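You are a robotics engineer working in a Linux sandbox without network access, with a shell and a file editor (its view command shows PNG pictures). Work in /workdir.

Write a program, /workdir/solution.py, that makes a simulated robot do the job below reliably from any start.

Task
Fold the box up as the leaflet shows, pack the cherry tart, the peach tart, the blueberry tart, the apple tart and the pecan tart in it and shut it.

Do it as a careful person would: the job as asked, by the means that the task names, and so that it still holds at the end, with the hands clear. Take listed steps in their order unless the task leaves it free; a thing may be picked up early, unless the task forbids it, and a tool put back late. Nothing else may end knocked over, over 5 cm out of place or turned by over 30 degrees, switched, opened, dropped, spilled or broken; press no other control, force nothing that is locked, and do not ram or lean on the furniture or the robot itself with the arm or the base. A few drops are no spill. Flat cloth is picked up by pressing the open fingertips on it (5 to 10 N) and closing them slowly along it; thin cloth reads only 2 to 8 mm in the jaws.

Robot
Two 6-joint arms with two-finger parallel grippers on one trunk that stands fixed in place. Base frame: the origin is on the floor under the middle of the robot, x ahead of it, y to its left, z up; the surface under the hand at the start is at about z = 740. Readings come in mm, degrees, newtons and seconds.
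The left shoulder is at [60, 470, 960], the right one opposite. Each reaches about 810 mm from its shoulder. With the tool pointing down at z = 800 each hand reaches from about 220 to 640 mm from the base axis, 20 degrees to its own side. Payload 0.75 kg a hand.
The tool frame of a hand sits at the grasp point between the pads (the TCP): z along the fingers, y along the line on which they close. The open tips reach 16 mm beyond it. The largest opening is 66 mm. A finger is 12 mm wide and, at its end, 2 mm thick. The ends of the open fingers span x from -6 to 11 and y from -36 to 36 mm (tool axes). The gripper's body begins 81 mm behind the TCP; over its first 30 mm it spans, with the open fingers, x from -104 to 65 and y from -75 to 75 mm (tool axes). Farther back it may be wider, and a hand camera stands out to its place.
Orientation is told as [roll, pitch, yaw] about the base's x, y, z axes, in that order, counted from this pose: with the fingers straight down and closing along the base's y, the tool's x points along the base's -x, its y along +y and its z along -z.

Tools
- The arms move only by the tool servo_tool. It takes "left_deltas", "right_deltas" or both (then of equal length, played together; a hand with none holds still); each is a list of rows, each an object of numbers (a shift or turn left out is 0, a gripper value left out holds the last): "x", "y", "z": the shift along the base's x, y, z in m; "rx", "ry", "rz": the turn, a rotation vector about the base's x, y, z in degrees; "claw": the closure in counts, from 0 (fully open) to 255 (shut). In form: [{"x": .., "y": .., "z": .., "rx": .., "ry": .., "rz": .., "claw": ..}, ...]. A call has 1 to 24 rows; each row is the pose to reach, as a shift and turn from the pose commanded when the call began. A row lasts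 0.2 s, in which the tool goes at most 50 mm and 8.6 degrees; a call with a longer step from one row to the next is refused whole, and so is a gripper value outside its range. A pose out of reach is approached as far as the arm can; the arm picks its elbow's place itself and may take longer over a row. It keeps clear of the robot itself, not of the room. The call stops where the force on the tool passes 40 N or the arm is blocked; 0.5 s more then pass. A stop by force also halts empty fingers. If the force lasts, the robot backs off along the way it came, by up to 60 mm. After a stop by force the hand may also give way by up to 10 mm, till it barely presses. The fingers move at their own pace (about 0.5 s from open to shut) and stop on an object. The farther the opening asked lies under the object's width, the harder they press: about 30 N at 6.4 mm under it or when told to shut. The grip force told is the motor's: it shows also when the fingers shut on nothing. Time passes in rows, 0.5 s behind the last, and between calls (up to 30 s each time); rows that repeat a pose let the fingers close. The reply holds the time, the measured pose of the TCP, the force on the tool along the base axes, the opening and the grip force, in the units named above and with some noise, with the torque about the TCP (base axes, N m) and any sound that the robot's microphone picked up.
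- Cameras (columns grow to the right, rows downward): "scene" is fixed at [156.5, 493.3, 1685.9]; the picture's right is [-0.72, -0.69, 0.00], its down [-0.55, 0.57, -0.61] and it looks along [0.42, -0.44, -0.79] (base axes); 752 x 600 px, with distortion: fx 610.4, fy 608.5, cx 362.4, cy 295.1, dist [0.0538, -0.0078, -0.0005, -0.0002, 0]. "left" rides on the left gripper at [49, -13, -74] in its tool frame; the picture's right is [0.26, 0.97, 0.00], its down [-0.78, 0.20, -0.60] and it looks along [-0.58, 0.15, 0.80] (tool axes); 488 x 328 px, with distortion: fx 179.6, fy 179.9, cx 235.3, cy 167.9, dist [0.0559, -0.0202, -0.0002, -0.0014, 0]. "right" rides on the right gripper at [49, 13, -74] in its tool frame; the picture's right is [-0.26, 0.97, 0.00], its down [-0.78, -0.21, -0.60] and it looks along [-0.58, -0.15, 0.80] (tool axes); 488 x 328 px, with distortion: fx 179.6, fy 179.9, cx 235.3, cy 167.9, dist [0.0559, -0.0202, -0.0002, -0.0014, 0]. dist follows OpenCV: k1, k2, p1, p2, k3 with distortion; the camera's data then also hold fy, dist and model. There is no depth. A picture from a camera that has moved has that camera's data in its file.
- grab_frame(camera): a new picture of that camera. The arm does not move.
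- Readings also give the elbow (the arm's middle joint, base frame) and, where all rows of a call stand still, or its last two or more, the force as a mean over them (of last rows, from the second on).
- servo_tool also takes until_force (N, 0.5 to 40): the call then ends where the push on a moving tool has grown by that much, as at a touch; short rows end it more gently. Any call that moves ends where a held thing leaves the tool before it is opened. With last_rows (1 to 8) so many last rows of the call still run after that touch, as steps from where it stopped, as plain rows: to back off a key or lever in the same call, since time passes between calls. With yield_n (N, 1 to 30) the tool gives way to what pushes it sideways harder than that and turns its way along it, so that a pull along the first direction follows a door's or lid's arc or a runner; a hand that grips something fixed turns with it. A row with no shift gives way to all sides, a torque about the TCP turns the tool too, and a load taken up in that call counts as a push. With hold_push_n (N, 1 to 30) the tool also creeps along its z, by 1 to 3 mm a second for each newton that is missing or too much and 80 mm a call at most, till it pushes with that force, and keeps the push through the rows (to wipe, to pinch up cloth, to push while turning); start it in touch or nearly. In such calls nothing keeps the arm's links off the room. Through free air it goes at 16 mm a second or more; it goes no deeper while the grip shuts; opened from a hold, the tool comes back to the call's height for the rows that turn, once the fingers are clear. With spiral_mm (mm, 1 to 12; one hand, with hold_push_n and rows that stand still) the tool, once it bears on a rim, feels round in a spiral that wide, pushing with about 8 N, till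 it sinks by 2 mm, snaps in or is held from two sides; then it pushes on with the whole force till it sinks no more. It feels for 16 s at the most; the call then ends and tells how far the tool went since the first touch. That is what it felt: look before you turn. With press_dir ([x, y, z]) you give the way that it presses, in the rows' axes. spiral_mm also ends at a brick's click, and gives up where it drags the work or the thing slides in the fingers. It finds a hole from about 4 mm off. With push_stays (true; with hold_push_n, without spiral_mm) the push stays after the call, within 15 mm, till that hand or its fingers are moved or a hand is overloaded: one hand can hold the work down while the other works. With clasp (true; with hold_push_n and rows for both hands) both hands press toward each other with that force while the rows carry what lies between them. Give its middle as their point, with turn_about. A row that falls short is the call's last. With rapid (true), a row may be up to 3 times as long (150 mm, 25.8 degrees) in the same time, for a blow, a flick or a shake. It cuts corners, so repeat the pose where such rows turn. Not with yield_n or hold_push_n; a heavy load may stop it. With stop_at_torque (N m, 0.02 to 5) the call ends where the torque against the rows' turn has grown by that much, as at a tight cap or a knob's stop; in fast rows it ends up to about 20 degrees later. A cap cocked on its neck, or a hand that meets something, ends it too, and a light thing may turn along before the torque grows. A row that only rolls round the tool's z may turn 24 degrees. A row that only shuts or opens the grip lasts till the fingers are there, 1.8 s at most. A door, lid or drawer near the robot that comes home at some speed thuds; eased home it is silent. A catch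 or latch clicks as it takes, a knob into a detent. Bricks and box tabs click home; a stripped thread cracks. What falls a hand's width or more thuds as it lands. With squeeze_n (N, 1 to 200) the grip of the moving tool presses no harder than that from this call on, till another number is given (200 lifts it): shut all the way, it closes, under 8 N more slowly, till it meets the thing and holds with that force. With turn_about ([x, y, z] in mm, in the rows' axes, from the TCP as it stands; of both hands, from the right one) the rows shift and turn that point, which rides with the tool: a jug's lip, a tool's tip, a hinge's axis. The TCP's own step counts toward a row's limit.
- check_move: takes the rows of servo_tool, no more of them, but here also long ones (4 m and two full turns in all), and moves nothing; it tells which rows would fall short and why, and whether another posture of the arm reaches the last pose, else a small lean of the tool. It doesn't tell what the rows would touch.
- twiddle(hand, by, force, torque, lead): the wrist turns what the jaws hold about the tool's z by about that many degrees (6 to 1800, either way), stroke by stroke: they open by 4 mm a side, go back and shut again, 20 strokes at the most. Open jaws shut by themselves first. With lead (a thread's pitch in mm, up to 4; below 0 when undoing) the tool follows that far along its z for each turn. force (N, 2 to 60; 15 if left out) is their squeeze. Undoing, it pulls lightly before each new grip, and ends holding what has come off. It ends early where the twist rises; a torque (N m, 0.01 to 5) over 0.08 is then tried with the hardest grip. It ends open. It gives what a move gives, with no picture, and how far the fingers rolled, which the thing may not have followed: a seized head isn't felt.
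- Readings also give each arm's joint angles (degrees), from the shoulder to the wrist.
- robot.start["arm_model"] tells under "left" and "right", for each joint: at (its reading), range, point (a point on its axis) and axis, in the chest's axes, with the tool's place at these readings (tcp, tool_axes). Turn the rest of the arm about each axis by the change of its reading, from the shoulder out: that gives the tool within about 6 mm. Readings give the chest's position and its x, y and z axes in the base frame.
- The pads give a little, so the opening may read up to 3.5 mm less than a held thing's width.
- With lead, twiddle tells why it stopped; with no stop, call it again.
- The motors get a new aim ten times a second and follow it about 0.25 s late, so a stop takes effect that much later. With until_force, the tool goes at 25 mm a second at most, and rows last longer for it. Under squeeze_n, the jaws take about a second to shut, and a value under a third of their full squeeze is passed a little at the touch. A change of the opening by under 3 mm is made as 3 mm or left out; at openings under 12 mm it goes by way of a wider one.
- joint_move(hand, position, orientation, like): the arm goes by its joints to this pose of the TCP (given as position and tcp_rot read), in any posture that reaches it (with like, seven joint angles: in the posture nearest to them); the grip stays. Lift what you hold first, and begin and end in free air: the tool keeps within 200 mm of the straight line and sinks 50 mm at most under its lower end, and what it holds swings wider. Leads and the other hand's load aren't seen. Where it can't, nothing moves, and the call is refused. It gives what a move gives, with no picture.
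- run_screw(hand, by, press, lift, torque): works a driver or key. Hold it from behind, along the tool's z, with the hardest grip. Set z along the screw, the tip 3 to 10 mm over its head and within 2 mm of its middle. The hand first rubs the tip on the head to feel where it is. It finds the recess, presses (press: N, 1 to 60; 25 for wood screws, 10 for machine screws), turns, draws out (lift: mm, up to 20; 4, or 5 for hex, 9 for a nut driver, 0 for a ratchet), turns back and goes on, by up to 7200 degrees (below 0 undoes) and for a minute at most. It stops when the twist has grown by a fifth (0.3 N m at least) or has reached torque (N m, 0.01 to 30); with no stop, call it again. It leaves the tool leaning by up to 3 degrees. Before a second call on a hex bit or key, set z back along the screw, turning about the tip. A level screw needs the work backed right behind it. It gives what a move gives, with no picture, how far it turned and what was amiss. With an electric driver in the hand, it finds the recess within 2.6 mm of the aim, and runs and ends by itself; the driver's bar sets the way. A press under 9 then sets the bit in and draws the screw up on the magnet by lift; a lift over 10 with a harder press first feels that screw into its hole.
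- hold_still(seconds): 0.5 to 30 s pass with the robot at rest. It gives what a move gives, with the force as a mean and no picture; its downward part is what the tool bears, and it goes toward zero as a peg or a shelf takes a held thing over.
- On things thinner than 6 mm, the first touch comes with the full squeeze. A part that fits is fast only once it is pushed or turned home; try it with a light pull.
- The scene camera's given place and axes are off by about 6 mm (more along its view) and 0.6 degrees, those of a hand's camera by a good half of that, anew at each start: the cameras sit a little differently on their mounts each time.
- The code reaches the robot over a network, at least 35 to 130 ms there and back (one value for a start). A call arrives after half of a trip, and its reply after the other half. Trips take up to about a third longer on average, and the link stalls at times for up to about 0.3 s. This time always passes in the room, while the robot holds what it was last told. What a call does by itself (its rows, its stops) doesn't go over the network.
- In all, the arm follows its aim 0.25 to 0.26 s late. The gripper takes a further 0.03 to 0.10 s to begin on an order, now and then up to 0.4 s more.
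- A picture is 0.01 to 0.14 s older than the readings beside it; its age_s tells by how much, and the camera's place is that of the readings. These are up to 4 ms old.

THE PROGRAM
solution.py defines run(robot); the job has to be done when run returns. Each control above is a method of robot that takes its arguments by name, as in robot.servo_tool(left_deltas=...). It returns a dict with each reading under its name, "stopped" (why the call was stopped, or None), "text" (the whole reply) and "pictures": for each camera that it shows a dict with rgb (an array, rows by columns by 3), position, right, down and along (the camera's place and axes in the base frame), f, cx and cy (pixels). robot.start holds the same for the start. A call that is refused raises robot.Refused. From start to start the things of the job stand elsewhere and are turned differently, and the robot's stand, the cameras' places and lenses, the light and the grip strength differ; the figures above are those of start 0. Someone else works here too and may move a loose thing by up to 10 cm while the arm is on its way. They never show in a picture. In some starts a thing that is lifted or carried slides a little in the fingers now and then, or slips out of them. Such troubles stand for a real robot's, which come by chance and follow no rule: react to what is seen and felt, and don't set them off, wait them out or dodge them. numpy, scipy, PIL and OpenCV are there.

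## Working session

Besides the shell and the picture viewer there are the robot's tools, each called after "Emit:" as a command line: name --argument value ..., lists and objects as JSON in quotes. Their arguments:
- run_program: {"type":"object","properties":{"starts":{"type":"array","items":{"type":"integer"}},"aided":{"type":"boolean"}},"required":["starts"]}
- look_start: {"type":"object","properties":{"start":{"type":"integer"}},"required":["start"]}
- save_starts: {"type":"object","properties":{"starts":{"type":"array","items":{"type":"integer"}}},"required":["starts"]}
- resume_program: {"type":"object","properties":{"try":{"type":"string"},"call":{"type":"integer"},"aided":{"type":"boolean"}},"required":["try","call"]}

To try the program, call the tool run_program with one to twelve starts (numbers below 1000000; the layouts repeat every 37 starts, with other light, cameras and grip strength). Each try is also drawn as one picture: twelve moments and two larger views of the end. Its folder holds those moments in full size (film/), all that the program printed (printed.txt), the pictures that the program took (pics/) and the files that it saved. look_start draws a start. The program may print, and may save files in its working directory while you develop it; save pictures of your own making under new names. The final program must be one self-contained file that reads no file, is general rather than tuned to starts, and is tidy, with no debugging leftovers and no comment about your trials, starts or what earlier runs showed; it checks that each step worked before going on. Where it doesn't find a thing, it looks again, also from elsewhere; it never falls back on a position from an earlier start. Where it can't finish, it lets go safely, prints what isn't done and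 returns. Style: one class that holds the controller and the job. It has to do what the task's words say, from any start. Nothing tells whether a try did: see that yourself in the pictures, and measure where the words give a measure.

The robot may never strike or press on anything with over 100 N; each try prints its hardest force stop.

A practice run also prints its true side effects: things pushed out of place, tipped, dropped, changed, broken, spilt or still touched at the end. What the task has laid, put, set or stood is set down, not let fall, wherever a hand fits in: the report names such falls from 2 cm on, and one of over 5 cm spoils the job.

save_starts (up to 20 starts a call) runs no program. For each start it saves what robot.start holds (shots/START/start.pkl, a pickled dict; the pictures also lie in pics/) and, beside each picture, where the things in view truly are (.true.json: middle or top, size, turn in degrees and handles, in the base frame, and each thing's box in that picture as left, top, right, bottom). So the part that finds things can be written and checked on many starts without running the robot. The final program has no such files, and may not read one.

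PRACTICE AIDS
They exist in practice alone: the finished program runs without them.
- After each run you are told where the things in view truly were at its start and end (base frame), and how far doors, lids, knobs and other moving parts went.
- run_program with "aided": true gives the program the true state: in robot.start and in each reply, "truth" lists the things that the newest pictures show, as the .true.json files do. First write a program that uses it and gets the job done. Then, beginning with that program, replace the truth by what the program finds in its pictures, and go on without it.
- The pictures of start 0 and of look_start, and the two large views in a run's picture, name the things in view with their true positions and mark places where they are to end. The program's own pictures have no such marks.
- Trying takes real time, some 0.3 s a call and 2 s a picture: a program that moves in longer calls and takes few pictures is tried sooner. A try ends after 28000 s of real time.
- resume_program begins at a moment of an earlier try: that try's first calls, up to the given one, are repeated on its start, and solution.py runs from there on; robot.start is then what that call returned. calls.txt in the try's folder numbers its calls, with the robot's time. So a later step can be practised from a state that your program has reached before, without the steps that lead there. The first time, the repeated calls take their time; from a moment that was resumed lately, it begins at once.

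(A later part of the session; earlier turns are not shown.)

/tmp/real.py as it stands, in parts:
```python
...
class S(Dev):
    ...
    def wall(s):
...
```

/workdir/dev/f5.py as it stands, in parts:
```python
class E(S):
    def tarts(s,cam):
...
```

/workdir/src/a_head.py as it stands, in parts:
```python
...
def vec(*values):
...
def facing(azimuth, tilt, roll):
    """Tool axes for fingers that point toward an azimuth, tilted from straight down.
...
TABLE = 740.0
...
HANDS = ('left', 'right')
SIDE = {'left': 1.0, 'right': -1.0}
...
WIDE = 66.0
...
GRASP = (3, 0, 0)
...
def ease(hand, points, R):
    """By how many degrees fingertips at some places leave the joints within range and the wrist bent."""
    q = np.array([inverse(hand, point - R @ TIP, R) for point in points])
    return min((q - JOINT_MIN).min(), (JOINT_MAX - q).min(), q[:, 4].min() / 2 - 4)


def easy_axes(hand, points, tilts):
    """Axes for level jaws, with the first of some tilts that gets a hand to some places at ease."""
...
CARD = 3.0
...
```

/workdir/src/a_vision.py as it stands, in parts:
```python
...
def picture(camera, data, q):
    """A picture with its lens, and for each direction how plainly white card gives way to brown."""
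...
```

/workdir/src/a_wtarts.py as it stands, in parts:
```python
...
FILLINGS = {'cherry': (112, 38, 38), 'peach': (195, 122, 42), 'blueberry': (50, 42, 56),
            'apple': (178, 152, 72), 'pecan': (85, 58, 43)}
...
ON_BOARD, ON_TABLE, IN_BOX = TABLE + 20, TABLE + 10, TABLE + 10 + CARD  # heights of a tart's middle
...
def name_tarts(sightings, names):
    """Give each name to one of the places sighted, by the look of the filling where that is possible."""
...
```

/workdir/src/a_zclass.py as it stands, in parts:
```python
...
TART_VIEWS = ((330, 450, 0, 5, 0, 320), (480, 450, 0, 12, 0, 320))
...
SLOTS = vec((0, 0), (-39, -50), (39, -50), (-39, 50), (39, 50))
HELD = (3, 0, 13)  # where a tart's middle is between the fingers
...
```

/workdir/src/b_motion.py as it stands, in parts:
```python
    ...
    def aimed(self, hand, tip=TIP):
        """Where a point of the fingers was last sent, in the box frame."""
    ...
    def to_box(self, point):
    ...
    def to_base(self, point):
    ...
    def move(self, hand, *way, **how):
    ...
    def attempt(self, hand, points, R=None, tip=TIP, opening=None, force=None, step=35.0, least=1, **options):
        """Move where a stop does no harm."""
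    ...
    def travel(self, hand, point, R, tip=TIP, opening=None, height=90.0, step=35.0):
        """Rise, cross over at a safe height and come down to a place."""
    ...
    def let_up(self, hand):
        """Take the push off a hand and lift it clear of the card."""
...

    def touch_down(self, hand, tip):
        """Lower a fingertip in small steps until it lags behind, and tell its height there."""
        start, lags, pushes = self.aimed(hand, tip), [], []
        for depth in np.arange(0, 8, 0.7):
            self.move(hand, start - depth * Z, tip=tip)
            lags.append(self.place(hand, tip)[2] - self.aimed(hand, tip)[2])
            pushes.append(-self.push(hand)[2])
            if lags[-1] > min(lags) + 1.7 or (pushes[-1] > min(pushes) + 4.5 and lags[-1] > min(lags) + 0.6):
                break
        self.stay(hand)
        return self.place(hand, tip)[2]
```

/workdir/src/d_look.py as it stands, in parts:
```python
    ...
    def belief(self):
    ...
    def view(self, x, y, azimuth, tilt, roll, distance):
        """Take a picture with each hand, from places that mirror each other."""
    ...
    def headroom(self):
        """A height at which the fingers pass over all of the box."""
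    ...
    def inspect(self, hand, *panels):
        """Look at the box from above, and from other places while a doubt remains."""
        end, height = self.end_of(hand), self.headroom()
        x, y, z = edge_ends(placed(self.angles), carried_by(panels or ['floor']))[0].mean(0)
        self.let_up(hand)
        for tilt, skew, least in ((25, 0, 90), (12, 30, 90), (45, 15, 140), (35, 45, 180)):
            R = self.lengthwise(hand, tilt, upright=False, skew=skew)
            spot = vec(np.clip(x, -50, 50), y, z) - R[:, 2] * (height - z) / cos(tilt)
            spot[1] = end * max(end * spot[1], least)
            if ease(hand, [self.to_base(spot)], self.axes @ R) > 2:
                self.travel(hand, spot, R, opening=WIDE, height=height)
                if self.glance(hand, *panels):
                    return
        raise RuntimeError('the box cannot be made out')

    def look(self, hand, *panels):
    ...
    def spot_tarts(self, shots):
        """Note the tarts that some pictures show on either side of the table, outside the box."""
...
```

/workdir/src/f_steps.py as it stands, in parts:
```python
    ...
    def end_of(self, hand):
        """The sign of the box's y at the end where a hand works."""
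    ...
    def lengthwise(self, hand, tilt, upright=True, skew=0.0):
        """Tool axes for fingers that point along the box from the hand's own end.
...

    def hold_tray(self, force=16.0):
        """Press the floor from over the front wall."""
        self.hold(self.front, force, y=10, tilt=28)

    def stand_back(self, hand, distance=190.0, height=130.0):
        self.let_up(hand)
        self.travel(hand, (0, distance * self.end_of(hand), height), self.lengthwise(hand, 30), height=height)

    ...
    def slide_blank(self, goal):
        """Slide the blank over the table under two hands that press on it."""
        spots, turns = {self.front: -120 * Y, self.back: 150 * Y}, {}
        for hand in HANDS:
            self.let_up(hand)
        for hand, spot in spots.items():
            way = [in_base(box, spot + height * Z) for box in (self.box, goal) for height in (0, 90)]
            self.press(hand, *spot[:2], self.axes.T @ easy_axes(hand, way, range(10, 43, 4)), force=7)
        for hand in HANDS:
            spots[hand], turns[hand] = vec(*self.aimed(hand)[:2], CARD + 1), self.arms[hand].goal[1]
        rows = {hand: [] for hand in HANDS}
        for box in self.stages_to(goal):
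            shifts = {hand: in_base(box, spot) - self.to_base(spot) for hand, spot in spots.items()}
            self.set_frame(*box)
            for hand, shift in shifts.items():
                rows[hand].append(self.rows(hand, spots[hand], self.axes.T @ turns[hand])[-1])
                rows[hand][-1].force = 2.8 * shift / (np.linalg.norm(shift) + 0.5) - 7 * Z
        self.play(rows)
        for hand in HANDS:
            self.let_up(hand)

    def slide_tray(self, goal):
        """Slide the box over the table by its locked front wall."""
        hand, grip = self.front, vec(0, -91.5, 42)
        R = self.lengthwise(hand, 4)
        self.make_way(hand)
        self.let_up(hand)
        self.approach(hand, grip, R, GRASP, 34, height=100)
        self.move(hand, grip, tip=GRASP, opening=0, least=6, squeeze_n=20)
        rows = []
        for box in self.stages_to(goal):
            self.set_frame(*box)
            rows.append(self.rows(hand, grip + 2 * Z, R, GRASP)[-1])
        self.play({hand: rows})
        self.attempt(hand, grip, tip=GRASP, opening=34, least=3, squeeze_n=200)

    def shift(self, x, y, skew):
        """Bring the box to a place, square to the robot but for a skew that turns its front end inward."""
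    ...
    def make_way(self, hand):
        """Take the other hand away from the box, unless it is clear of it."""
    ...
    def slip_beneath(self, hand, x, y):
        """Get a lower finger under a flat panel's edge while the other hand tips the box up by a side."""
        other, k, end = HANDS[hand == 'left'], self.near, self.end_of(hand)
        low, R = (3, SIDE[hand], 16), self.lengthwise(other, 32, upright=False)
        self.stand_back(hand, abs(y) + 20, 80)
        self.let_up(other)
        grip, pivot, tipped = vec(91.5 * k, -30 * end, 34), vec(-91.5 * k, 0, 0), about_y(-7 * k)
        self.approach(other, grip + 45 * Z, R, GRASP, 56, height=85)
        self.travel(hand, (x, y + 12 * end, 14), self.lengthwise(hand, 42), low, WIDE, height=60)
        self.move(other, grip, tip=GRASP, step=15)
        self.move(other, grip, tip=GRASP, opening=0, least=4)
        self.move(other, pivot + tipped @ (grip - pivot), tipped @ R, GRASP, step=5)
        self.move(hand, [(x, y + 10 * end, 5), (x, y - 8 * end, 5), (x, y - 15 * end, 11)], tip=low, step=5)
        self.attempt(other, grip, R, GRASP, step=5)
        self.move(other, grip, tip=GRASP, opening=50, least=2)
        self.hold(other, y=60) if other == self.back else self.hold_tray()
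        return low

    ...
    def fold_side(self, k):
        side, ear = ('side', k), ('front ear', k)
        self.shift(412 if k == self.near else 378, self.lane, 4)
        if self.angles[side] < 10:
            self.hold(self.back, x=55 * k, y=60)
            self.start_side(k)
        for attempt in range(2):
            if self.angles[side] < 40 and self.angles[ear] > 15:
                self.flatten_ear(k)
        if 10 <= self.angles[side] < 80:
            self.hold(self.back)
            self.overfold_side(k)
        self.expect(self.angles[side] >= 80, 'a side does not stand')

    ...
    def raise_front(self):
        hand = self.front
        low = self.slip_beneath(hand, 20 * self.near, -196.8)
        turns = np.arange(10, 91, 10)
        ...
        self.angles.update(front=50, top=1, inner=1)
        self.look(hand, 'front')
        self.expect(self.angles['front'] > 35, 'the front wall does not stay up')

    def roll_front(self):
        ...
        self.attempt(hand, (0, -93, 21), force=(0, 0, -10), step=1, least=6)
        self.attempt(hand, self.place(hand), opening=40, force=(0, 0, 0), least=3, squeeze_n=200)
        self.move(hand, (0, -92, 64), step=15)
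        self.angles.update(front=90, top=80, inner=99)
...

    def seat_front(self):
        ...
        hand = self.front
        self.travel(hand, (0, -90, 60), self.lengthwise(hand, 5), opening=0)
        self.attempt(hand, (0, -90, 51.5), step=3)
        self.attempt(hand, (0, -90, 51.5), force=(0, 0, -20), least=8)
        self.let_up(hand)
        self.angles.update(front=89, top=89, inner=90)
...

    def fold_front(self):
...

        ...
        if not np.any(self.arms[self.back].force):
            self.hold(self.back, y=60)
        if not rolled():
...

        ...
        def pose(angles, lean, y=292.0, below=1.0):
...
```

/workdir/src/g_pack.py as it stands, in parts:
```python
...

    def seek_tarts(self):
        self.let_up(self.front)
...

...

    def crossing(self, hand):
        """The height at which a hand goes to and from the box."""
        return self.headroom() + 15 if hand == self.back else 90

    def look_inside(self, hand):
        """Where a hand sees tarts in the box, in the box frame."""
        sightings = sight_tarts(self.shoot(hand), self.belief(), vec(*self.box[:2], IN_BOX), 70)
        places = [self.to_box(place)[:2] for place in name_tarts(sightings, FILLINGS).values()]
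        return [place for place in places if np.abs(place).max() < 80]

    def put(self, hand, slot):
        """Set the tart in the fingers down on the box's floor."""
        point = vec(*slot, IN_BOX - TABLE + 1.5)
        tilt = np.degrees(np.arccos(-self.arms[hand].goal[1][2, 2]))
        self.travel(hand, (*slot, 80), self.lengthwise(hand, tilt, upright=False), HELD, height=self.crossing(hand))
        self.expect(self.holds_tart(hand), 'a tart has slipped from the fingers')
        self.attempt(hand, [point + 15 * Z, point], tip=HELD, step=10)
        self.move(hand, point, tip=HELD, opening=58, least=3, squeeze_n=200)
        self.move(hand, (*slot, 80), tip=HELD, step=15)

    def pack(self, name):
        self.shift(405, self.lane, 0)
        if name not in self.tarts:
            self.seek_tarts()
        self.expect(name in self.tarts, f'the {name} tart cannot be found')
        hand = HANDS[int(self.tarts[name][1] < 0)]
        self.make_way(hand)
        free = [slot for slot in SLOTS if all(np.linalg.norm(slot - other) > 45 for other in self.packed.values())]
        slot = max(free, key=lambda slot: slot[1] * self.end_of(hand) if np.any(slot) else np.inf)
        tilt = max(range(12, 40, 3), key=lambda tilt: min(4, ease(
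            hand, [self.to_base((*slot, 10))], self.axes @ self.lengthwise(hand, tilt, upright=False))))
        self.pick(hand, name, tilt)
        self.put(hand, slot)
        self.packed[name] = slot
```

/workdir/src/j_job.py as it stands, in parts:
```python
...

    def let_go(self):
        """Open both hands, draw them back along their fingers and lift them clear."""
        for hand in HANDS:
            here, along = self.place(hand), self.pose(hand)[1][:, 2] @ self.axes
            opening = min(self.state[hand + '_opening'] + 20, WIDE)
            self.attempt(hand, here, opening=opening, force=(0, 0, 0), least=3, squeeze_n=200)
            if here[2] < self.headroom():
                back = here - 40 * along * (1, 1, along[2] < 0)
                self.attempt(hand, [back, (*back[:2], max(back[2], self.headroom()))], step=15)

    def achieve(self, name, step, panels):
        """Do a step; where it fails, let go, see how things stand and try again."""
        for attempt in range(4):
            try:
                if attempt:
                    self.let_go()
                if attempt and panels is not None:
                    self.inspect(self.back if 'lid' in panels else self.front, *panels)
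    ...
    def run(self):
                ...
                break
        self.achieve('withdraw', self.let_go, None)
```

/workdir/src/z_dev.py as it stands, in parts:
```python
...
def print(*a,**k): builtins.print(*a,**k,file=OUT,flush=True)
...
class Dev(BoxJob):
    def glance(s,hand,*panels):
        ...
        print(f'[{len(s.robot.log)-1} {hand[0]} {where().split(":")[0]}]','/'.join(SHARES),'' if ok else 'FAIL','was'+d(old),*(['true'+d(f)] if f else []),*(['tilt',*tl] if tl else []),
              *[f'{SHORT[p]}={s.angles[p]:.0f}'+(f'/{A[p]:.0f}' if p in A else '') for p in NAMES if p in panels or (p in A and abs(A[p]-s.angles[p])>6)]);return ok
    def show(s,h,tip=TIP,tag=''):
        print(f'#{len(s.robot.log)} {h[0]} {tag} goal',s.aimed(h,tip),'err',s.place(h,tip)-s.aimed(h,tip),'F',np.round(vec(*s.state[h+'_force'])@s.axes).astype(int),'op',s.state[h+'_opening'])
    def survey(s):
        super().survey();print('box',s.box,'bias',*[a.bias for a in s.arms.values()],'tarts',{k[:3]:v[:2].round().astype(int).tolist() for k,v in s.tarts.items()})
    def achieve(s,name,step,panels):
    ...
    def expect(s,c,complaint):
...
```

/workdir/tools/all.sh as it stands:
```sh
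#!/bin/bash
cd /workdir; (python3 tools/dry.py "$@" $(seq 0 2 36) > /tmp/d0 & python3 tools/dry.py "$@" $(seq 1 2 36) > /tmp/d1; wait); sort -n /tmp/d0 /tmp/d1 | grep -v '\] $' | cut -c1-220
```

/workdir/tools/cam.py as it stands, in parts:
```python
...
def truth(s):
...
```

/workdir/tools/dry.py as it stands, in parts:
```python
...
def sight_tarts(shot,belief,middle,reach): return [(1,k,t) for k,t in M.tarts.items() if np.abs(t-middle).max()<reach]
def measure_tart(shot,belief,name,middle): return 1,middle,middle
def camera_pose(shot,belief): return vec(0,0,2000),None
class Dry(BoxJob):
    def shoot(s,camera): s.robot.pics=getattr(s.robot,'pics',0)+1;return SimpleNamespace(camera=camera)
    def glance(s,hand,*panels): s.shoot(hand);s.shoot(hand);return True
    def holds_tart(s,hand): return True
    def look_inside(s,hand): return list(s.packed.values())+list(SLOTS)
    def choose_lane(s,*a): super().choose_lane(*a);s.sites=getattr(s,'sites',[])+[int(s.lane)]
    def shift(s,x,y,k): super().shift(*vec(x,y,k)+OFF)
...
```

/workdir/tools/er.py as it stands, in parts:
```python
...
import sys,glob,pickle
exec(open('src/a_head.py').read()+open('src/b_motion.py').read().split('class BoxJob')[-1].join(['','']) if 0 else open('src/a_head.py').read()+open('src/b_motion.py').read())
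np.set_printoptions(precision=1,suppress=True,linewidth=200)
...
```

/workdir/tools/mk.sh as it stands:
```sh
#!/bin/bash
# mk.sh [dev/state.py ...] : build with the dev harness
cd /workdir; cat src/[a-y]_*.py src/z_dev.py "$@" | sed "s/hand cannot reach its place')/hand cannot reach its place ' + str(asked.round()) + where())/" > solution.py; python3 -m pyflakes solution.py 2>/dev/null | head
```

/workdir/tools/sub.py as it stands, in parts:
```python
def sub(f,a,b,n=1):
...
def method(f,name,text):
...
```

View /workdir/v/a.png

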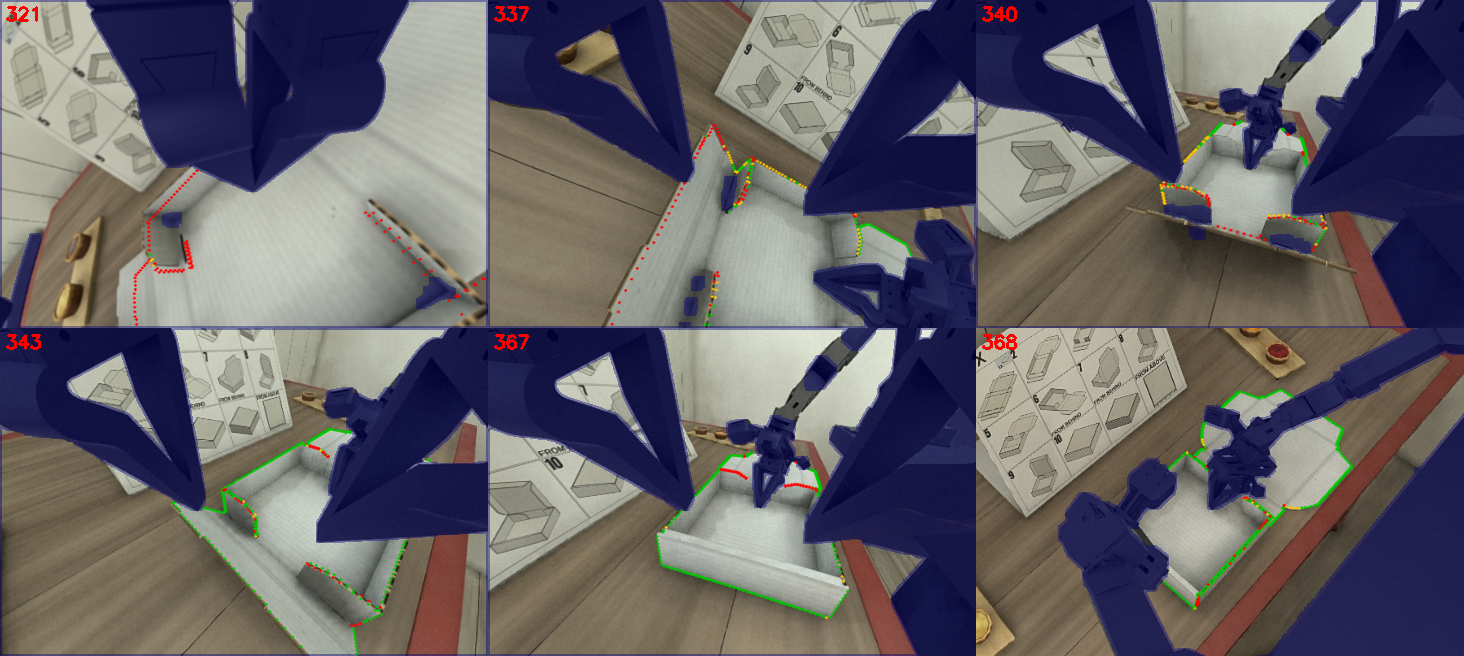

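```bash
cd /workdir; python3 - <<'EOF'
exec(open('tools/sub.py').read())
F='src/f_steps.py';M='src/b_motion.py';G='src/g_pack.py';J='src/j_job.py'
method(M,'press','''
    def press(self, hand, x, y, R, force, looking=True):
        """Hold the card down with the shut fingers."""
        there = np.any(self.arms[hand].force) and np.linalg.norm(self.aimed(hand)[:2] - (x, y)) < 80
        self.let_up(hand)
        (self.approach if looking and not there else self.travel)(hand, (x, y, 14), R, opening=0, height=14 if there else 90)
        self.move(hand, (x, y, CARD + 1), step=4)
        self.move(hand, (x, y, CARD + 1), force=(0, 0, -force), least=4)
''')
sub(M,"    def touch_down(",'''    def release(self, hand, opening):
        """Open the fingers in one step, and only then lift the limit on their squeeze."""
        self.arms[hand].opening = opening
        self.attempt(hand, self.place(hand), force=(0, 0, 0), least=4)
        self.attempt(hand, self.aimed(hand), squeeze_n=200)

    def touch_down(''')
method(F,'hold','''
    def hold(self, hand, force=16.0, x=0.0, looking=True):
        """Press the box's floor on the table; once the front wall stands, from over that wall."""
        y, tilt = (10, 28) if hand == self.front and self.angles['front'] > 30 else (60 if x else 45, 35)
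        spot = vec(x, y * self.end_of(hand), CARD)
        way = self.to_base([spot, spot + 90 * Z])
        R = max((self.lengthwise(hand, tilt + more, skew=15 + 2 * more) for more in (0, -4, 4, -8, 8)),
                key=lambda R: min(ease(hand, way, self.axes @ R), 5))
        self.press(hand, *spot[:2], R, force, looking)
''')
s=open(F).read();a,b=s.index('    def hold_tray'),s.index('    def stand_back');s=s[:a]+s[b:]
s=s.replace("self.hold(other, y=60) if other == self.back else self.hold_tray()","self.hold(other, looking=False)").replace("self.hold_tray()","self.hold(self.front)").replace("x=55 * k, y=60)","x=55 * k)").replace("self.hold(self.back, y=60)","self.hold(self.back)")
s=s.replace("y, tilt = (10, 28) if hand == self.front and self.angles['front'] > 30 else (60 if x else 45, 35)","y, tilt = (10, 28) if hand == self.front and self.angles['front'] > 30 else (45, 35)\n        y += 15 * (x != 0 or self.angles['front ear', 1] > 60 and hand == self.back)")
s=s.replace("range(10, 43, 4)), force=7)","range(10, 43, 4)), 7)")
s=s.replace("        self.attempt(hand, grip, tip=GRASP, opening=34, least=3, squeeze_n=200)\n","        self.attempt(hand, grip, tip=GRASP)\n        self.release(hand, 34)\n")
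s=s.replace("        self.attempt(hand, self.place(hand), opening=40, force=(0, 0, 0), least=3, squeeze_n=200)\n","        self.release(hand, 40)\n")
s=s.replace("        self.look(hand, 'front')\n","        self.inspect(hand, 'front', 'inner')\n")
s=s.replace("""        self.travel(hand, (0, -90, 60), self.lengthwise(hand, 5), opening=0)
        self.attempt(hand, (0, -90, 51.5), step=3)
        self.attempt(hand, (0, -90, 51.5), force=(0, 0, -20), least=8)
""","""        self.travel(hand, (0, -89, 60), self.lengthwise(hand, 4, upright=False), opening=0)
        self.attempt(hand, (0, -89, 51.5), step=3)
        self.attempt(hand, (0, -89, 51.5), force=(0, 0, -24), least=10)
""")
open(F,'w').write(s)
sub('src/d_look.py',"((25, 0, 90), (12, 30, 90),","((12, 30, 90), (25, 0, 90),")
s=open(G).read();s=s[:s.index('    def seek_tarts')]+'''    def crossing(self, hand):
        """The height at which a hand goes to and from the box."""
        return self.headroom() + 15 if hand == self.back else 90

    def holds_tart(self, hand):
        return self.arms[hand].opening == 0 and 30 < self.state[hand + '_opening'] < 56

    def count_in(self, hand, name):
        """Take a tart for packed if a hand sees one more in the box than there was."""
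        sightings = sight_tarts(self.shoot(hand), self.belief(), vec(*self.box[:2], IN_BOX), 70)
        for middle in name_tarts(sightings, FILLINGS).values():
            place = self.to_box(middle)[:2]
            if np.abs(place).max() < 75 and all(np.linalg.norm(place - other) > 30 for other in self.packed.values()):
                self.packed[name] = place
                return True
        return False

    def hover(self, hand, middle, above, tilt, height=0.0):
        """Bring the open fingers over a tart and take a picture."""
        way = (middle, vec(*middle[:2], TABLE + max(self.crossing(hand), 140)))
        point = self.to_box(middle) + above * Z
        self.travel(hand, point, self.axes.T @ easy_axes(hand, way, range(tilt, 42, 3)), HELD, WIDE, max(height, point[2]))
        return self.shoot(hand)

    def pick(self, hand, name, tilt):
        """Find a tart from above, take it gently by its rim and lift it."""
        middle = self.tarts.pop(name)
        shot = self.hover(hand, middle, 120, tilt, self.crossing(hand))
        places = [place for _, _, place in sight_tarts(shot, self.belief(), middle, 120)
                  if np.abs(self.to_box(place)[:2]).max() > 95
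                  and all(np.linalg.norm(place - other) > 25 for other in self.tarts.values())]
        self.expect(places, 'it is not where it was')
        middle = min(places, key=lambda place: np.linalg.norm(place - middle))
        shot = self.hover(hand, middle, 45, tilt)
        ray = camera_pose(shot, self.belief())[0] - middle
        for height in (ON_BOARD, ON_TABLE):
            share, middle, by_size = measure_tart(shot, self.belief(), name, middle + ray * (height - middle[2]) / ray[2])
            if by_size[2] > height - 5:
                break
        self.expect(share > 0.5, 'it is not where it was')
        point = self.to_box(middle)
        self.move(hand, [point + 15 * Z, point], tip=HELD, step=10)
        self.move(hand, point, tip=HELD, opening=0, least=8, squeeze_n=3.5)
        self.move(hand, point + 40 * Z, tip=HELD, step=12)
        self.expect(self.holds_tart(hand), 'it is not in the fingers')

    def put(self, hand, slot):
        """Carry the tart in the fingers level to the box, and set it down on its floor."""
        point, tilt = vec(*slot, IN_BOX - TABLE + 1.5), np.degrees(np.arccos(-self.arms[hand].goal[1][2, 2]))
        R = self.lengthwise(hand, tilt, upright=False)
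        self.travel(hand, (*slot, 90), R, HELD, height=self.crossing(hand))
        self.glance(hand)
        self.expect(self.holds_tart(hand), 'it has slipped from the fingers')
        self.attempt(hand, [(*slot, 80), point + 15 * Z, point], R, HELD, step=10)
        self.release(hand, 58)
        self.move(hand, (*slot, 90), tip=HELD, step=15)

    def free_slot(self, hand):
        """A place in the box with room for a tart: the middle, or else one at the hand's own end."""
        def merit(slot):
            room = min([52, *(np.linalg.norm(slot - other) for other in self.packed.values())])
            return room, not np.any(slot), slot[1] * self.end_of(hand)

        return max(SLOTS, key=merit)

    def pack(self, name):
        self.shift(405, self.lane, 0)
        if name not in self.tarts:
            self.make_way(self.front)
            self.inspect(self.front)
            if self.count_in(self.front, name):
                return
            self.spot_tarts([shot for view in TART_VIEWS for shot in self.view(*view)] + [self.shoot('scene')])
        self.expect(name in self.tarts, 'it cannot be found')
        hand = HANDS[int(self.tarts[name][1] < 0)]
        slot = self.free_slot(hand)
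        tilt = max(range(12, 40, 3), key=lambda tilt: min(4, ease(
            hand, [self.to_base((*slot, 10))], self.axes @ self.lengthwise(hand, tilt, upright=False))))
        self.make_way(hand)
        self.pick(hand, name, tilt)
        self.put(hand, slot)
        self.expect(self.count_in(hand, name), 'it is not seen in the box')
'''
open(G,'w').write(s)
sub('src/a_head.py',"q[:, 4].min() / 2 - 4)","q[:, 4].min() / 2 - 4, q[:, 2].min() / 2 - 12)")
sub('src/a_head.py',"within range and the wrist bent","within range, and elbow and wrist bent")
method(J,'let_go','''
    def let_go(self):
        """Set down what a hand carries, open both, draw them back along their fingers and lift them clear."""
        for hand in HANDS:
            if self.holds_tart(hand):
                self.attempt(hand, (*self.aimed(hand)[:2], 8), step=5, until_force=8)
            self.release(hand, min(self.state[hand + '_opening'] + 20, WIDE))
            here, along = self.aimed(hand), self.pose(hand)[1][:, 2] @ self.axes
            if here[2] < self.headroom():
                back = here - 40 * along * (1, 1, along[2] < 0)
                self.attempt(hand, [back, (*back[:2], max(back[2], self.headroom()))], step=15)

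    def withdraw(self):
        self.let_go()
        for hand, side in SIDE.items():
            self.travel(hand, self.to_box(vec(380, 330 * side, TABLE + 250)), self.axes.T @ facing(0, 0, 0), height=250)
''')
sub(J,"self.achieve('withdraw', self.let_go, None)","self.achieve('withdraw', self.withdraw, None)")
sub('tools/dry.py',"    def look_inside(s,hand): return list(s.packed.values())+list(SLOTS)\n","    def count_in(s,hand,name): s.packed[name]=s.aimed(hand,HELD)[:2];return True\n")
sub('tools/dry.py',"def holds_tart(s,hand): return True","def holds_tart(s,hand): return s.arms[hand].opening==0")
sub('src/z_dev.py',"    def survey(s):","""    def count_in(s,hand,name):
        s.robot.truth={};ok=super().count_in(hand,name);t=s.robot.truth.get(name+' tart');print('   in box',ok and s.packed[name],t and s.to_box(vec(*t['centre'])));return ok
    def survey(s):""")
sub('src/z_dev.py',"abs(A[p]-s.angles[p])>6)","p!='top' and abs(A[p]-s.angles[p])>7)")
EOF
tools/all.sh; tools/mk.sh
```

```text
1 [140, 100] inspect:gap=14 fold_wing:gap=15
8 [140, 105] inspect:gap=14 fold_wing:gap=15
15 [135, 80] inspect:gap=18 fold_wing:gap=19
```

```bash
cd /workdir && ls src tools runs | head -120 && wc -l src/*.py
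```

```text
runs:
003_start0
004_start16
005_start16
005_start22
006_start16
007_start16
008_start16
009_start16
010_start16
011_start16
012_start16
013_start16
014_start16
015_start16
016_start16
016_start17
016_start23
017_start16
018_start16
019_start16
020_start16
021_start16
022_start16
023_start16
024_start16
025_start16
026_start16
027_start16
028_start16
029_start16
030_start16
031_start16
032_start16
033_start16
034_start16
035_start16
036_start16
037_start16
038_start16
039_start16
040_start16
041_start16
042_start16
043_start16
044_start16
045_start16
046_start16
047_start16
048_start16
049_start16
050_start16
051_start16
052_start16
053_start16
054_start16
055_start16
056_start16
057_start16
058_start16
059_start16
059_start4
059_start8
060_start0
060_start16

src:
a_head.py
a_vision.py
a_wtarts.py
a_zclass.py
b_motion.py
d_look.py
f_steps.py
g_pack.py
h_shut.py
j_job.py
z_dev.py

tools:
all.sh
cam.py
dr.sh
dry.py
er.py
idfit.py
idfit2.py
idfit3.py
lay.py
lg.py
mk.sh
mont.py
o.sh
pv.py
rs.py
scan.py
sub.py
top.py
tx.py
vl.py
  184 src/a_head.py
  293 src/a_vision.py
   79 src/a_wtarts.py
   24 src/a_zclass.py
  253 src/b_motion.py
   89 src/d_look.py
  403 src/f_steps.py
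   85 src/g_pack.py
   64 src/h_shut.py
   59 src/j_job.py
   82 src/z_dev.py
 1615 total
```

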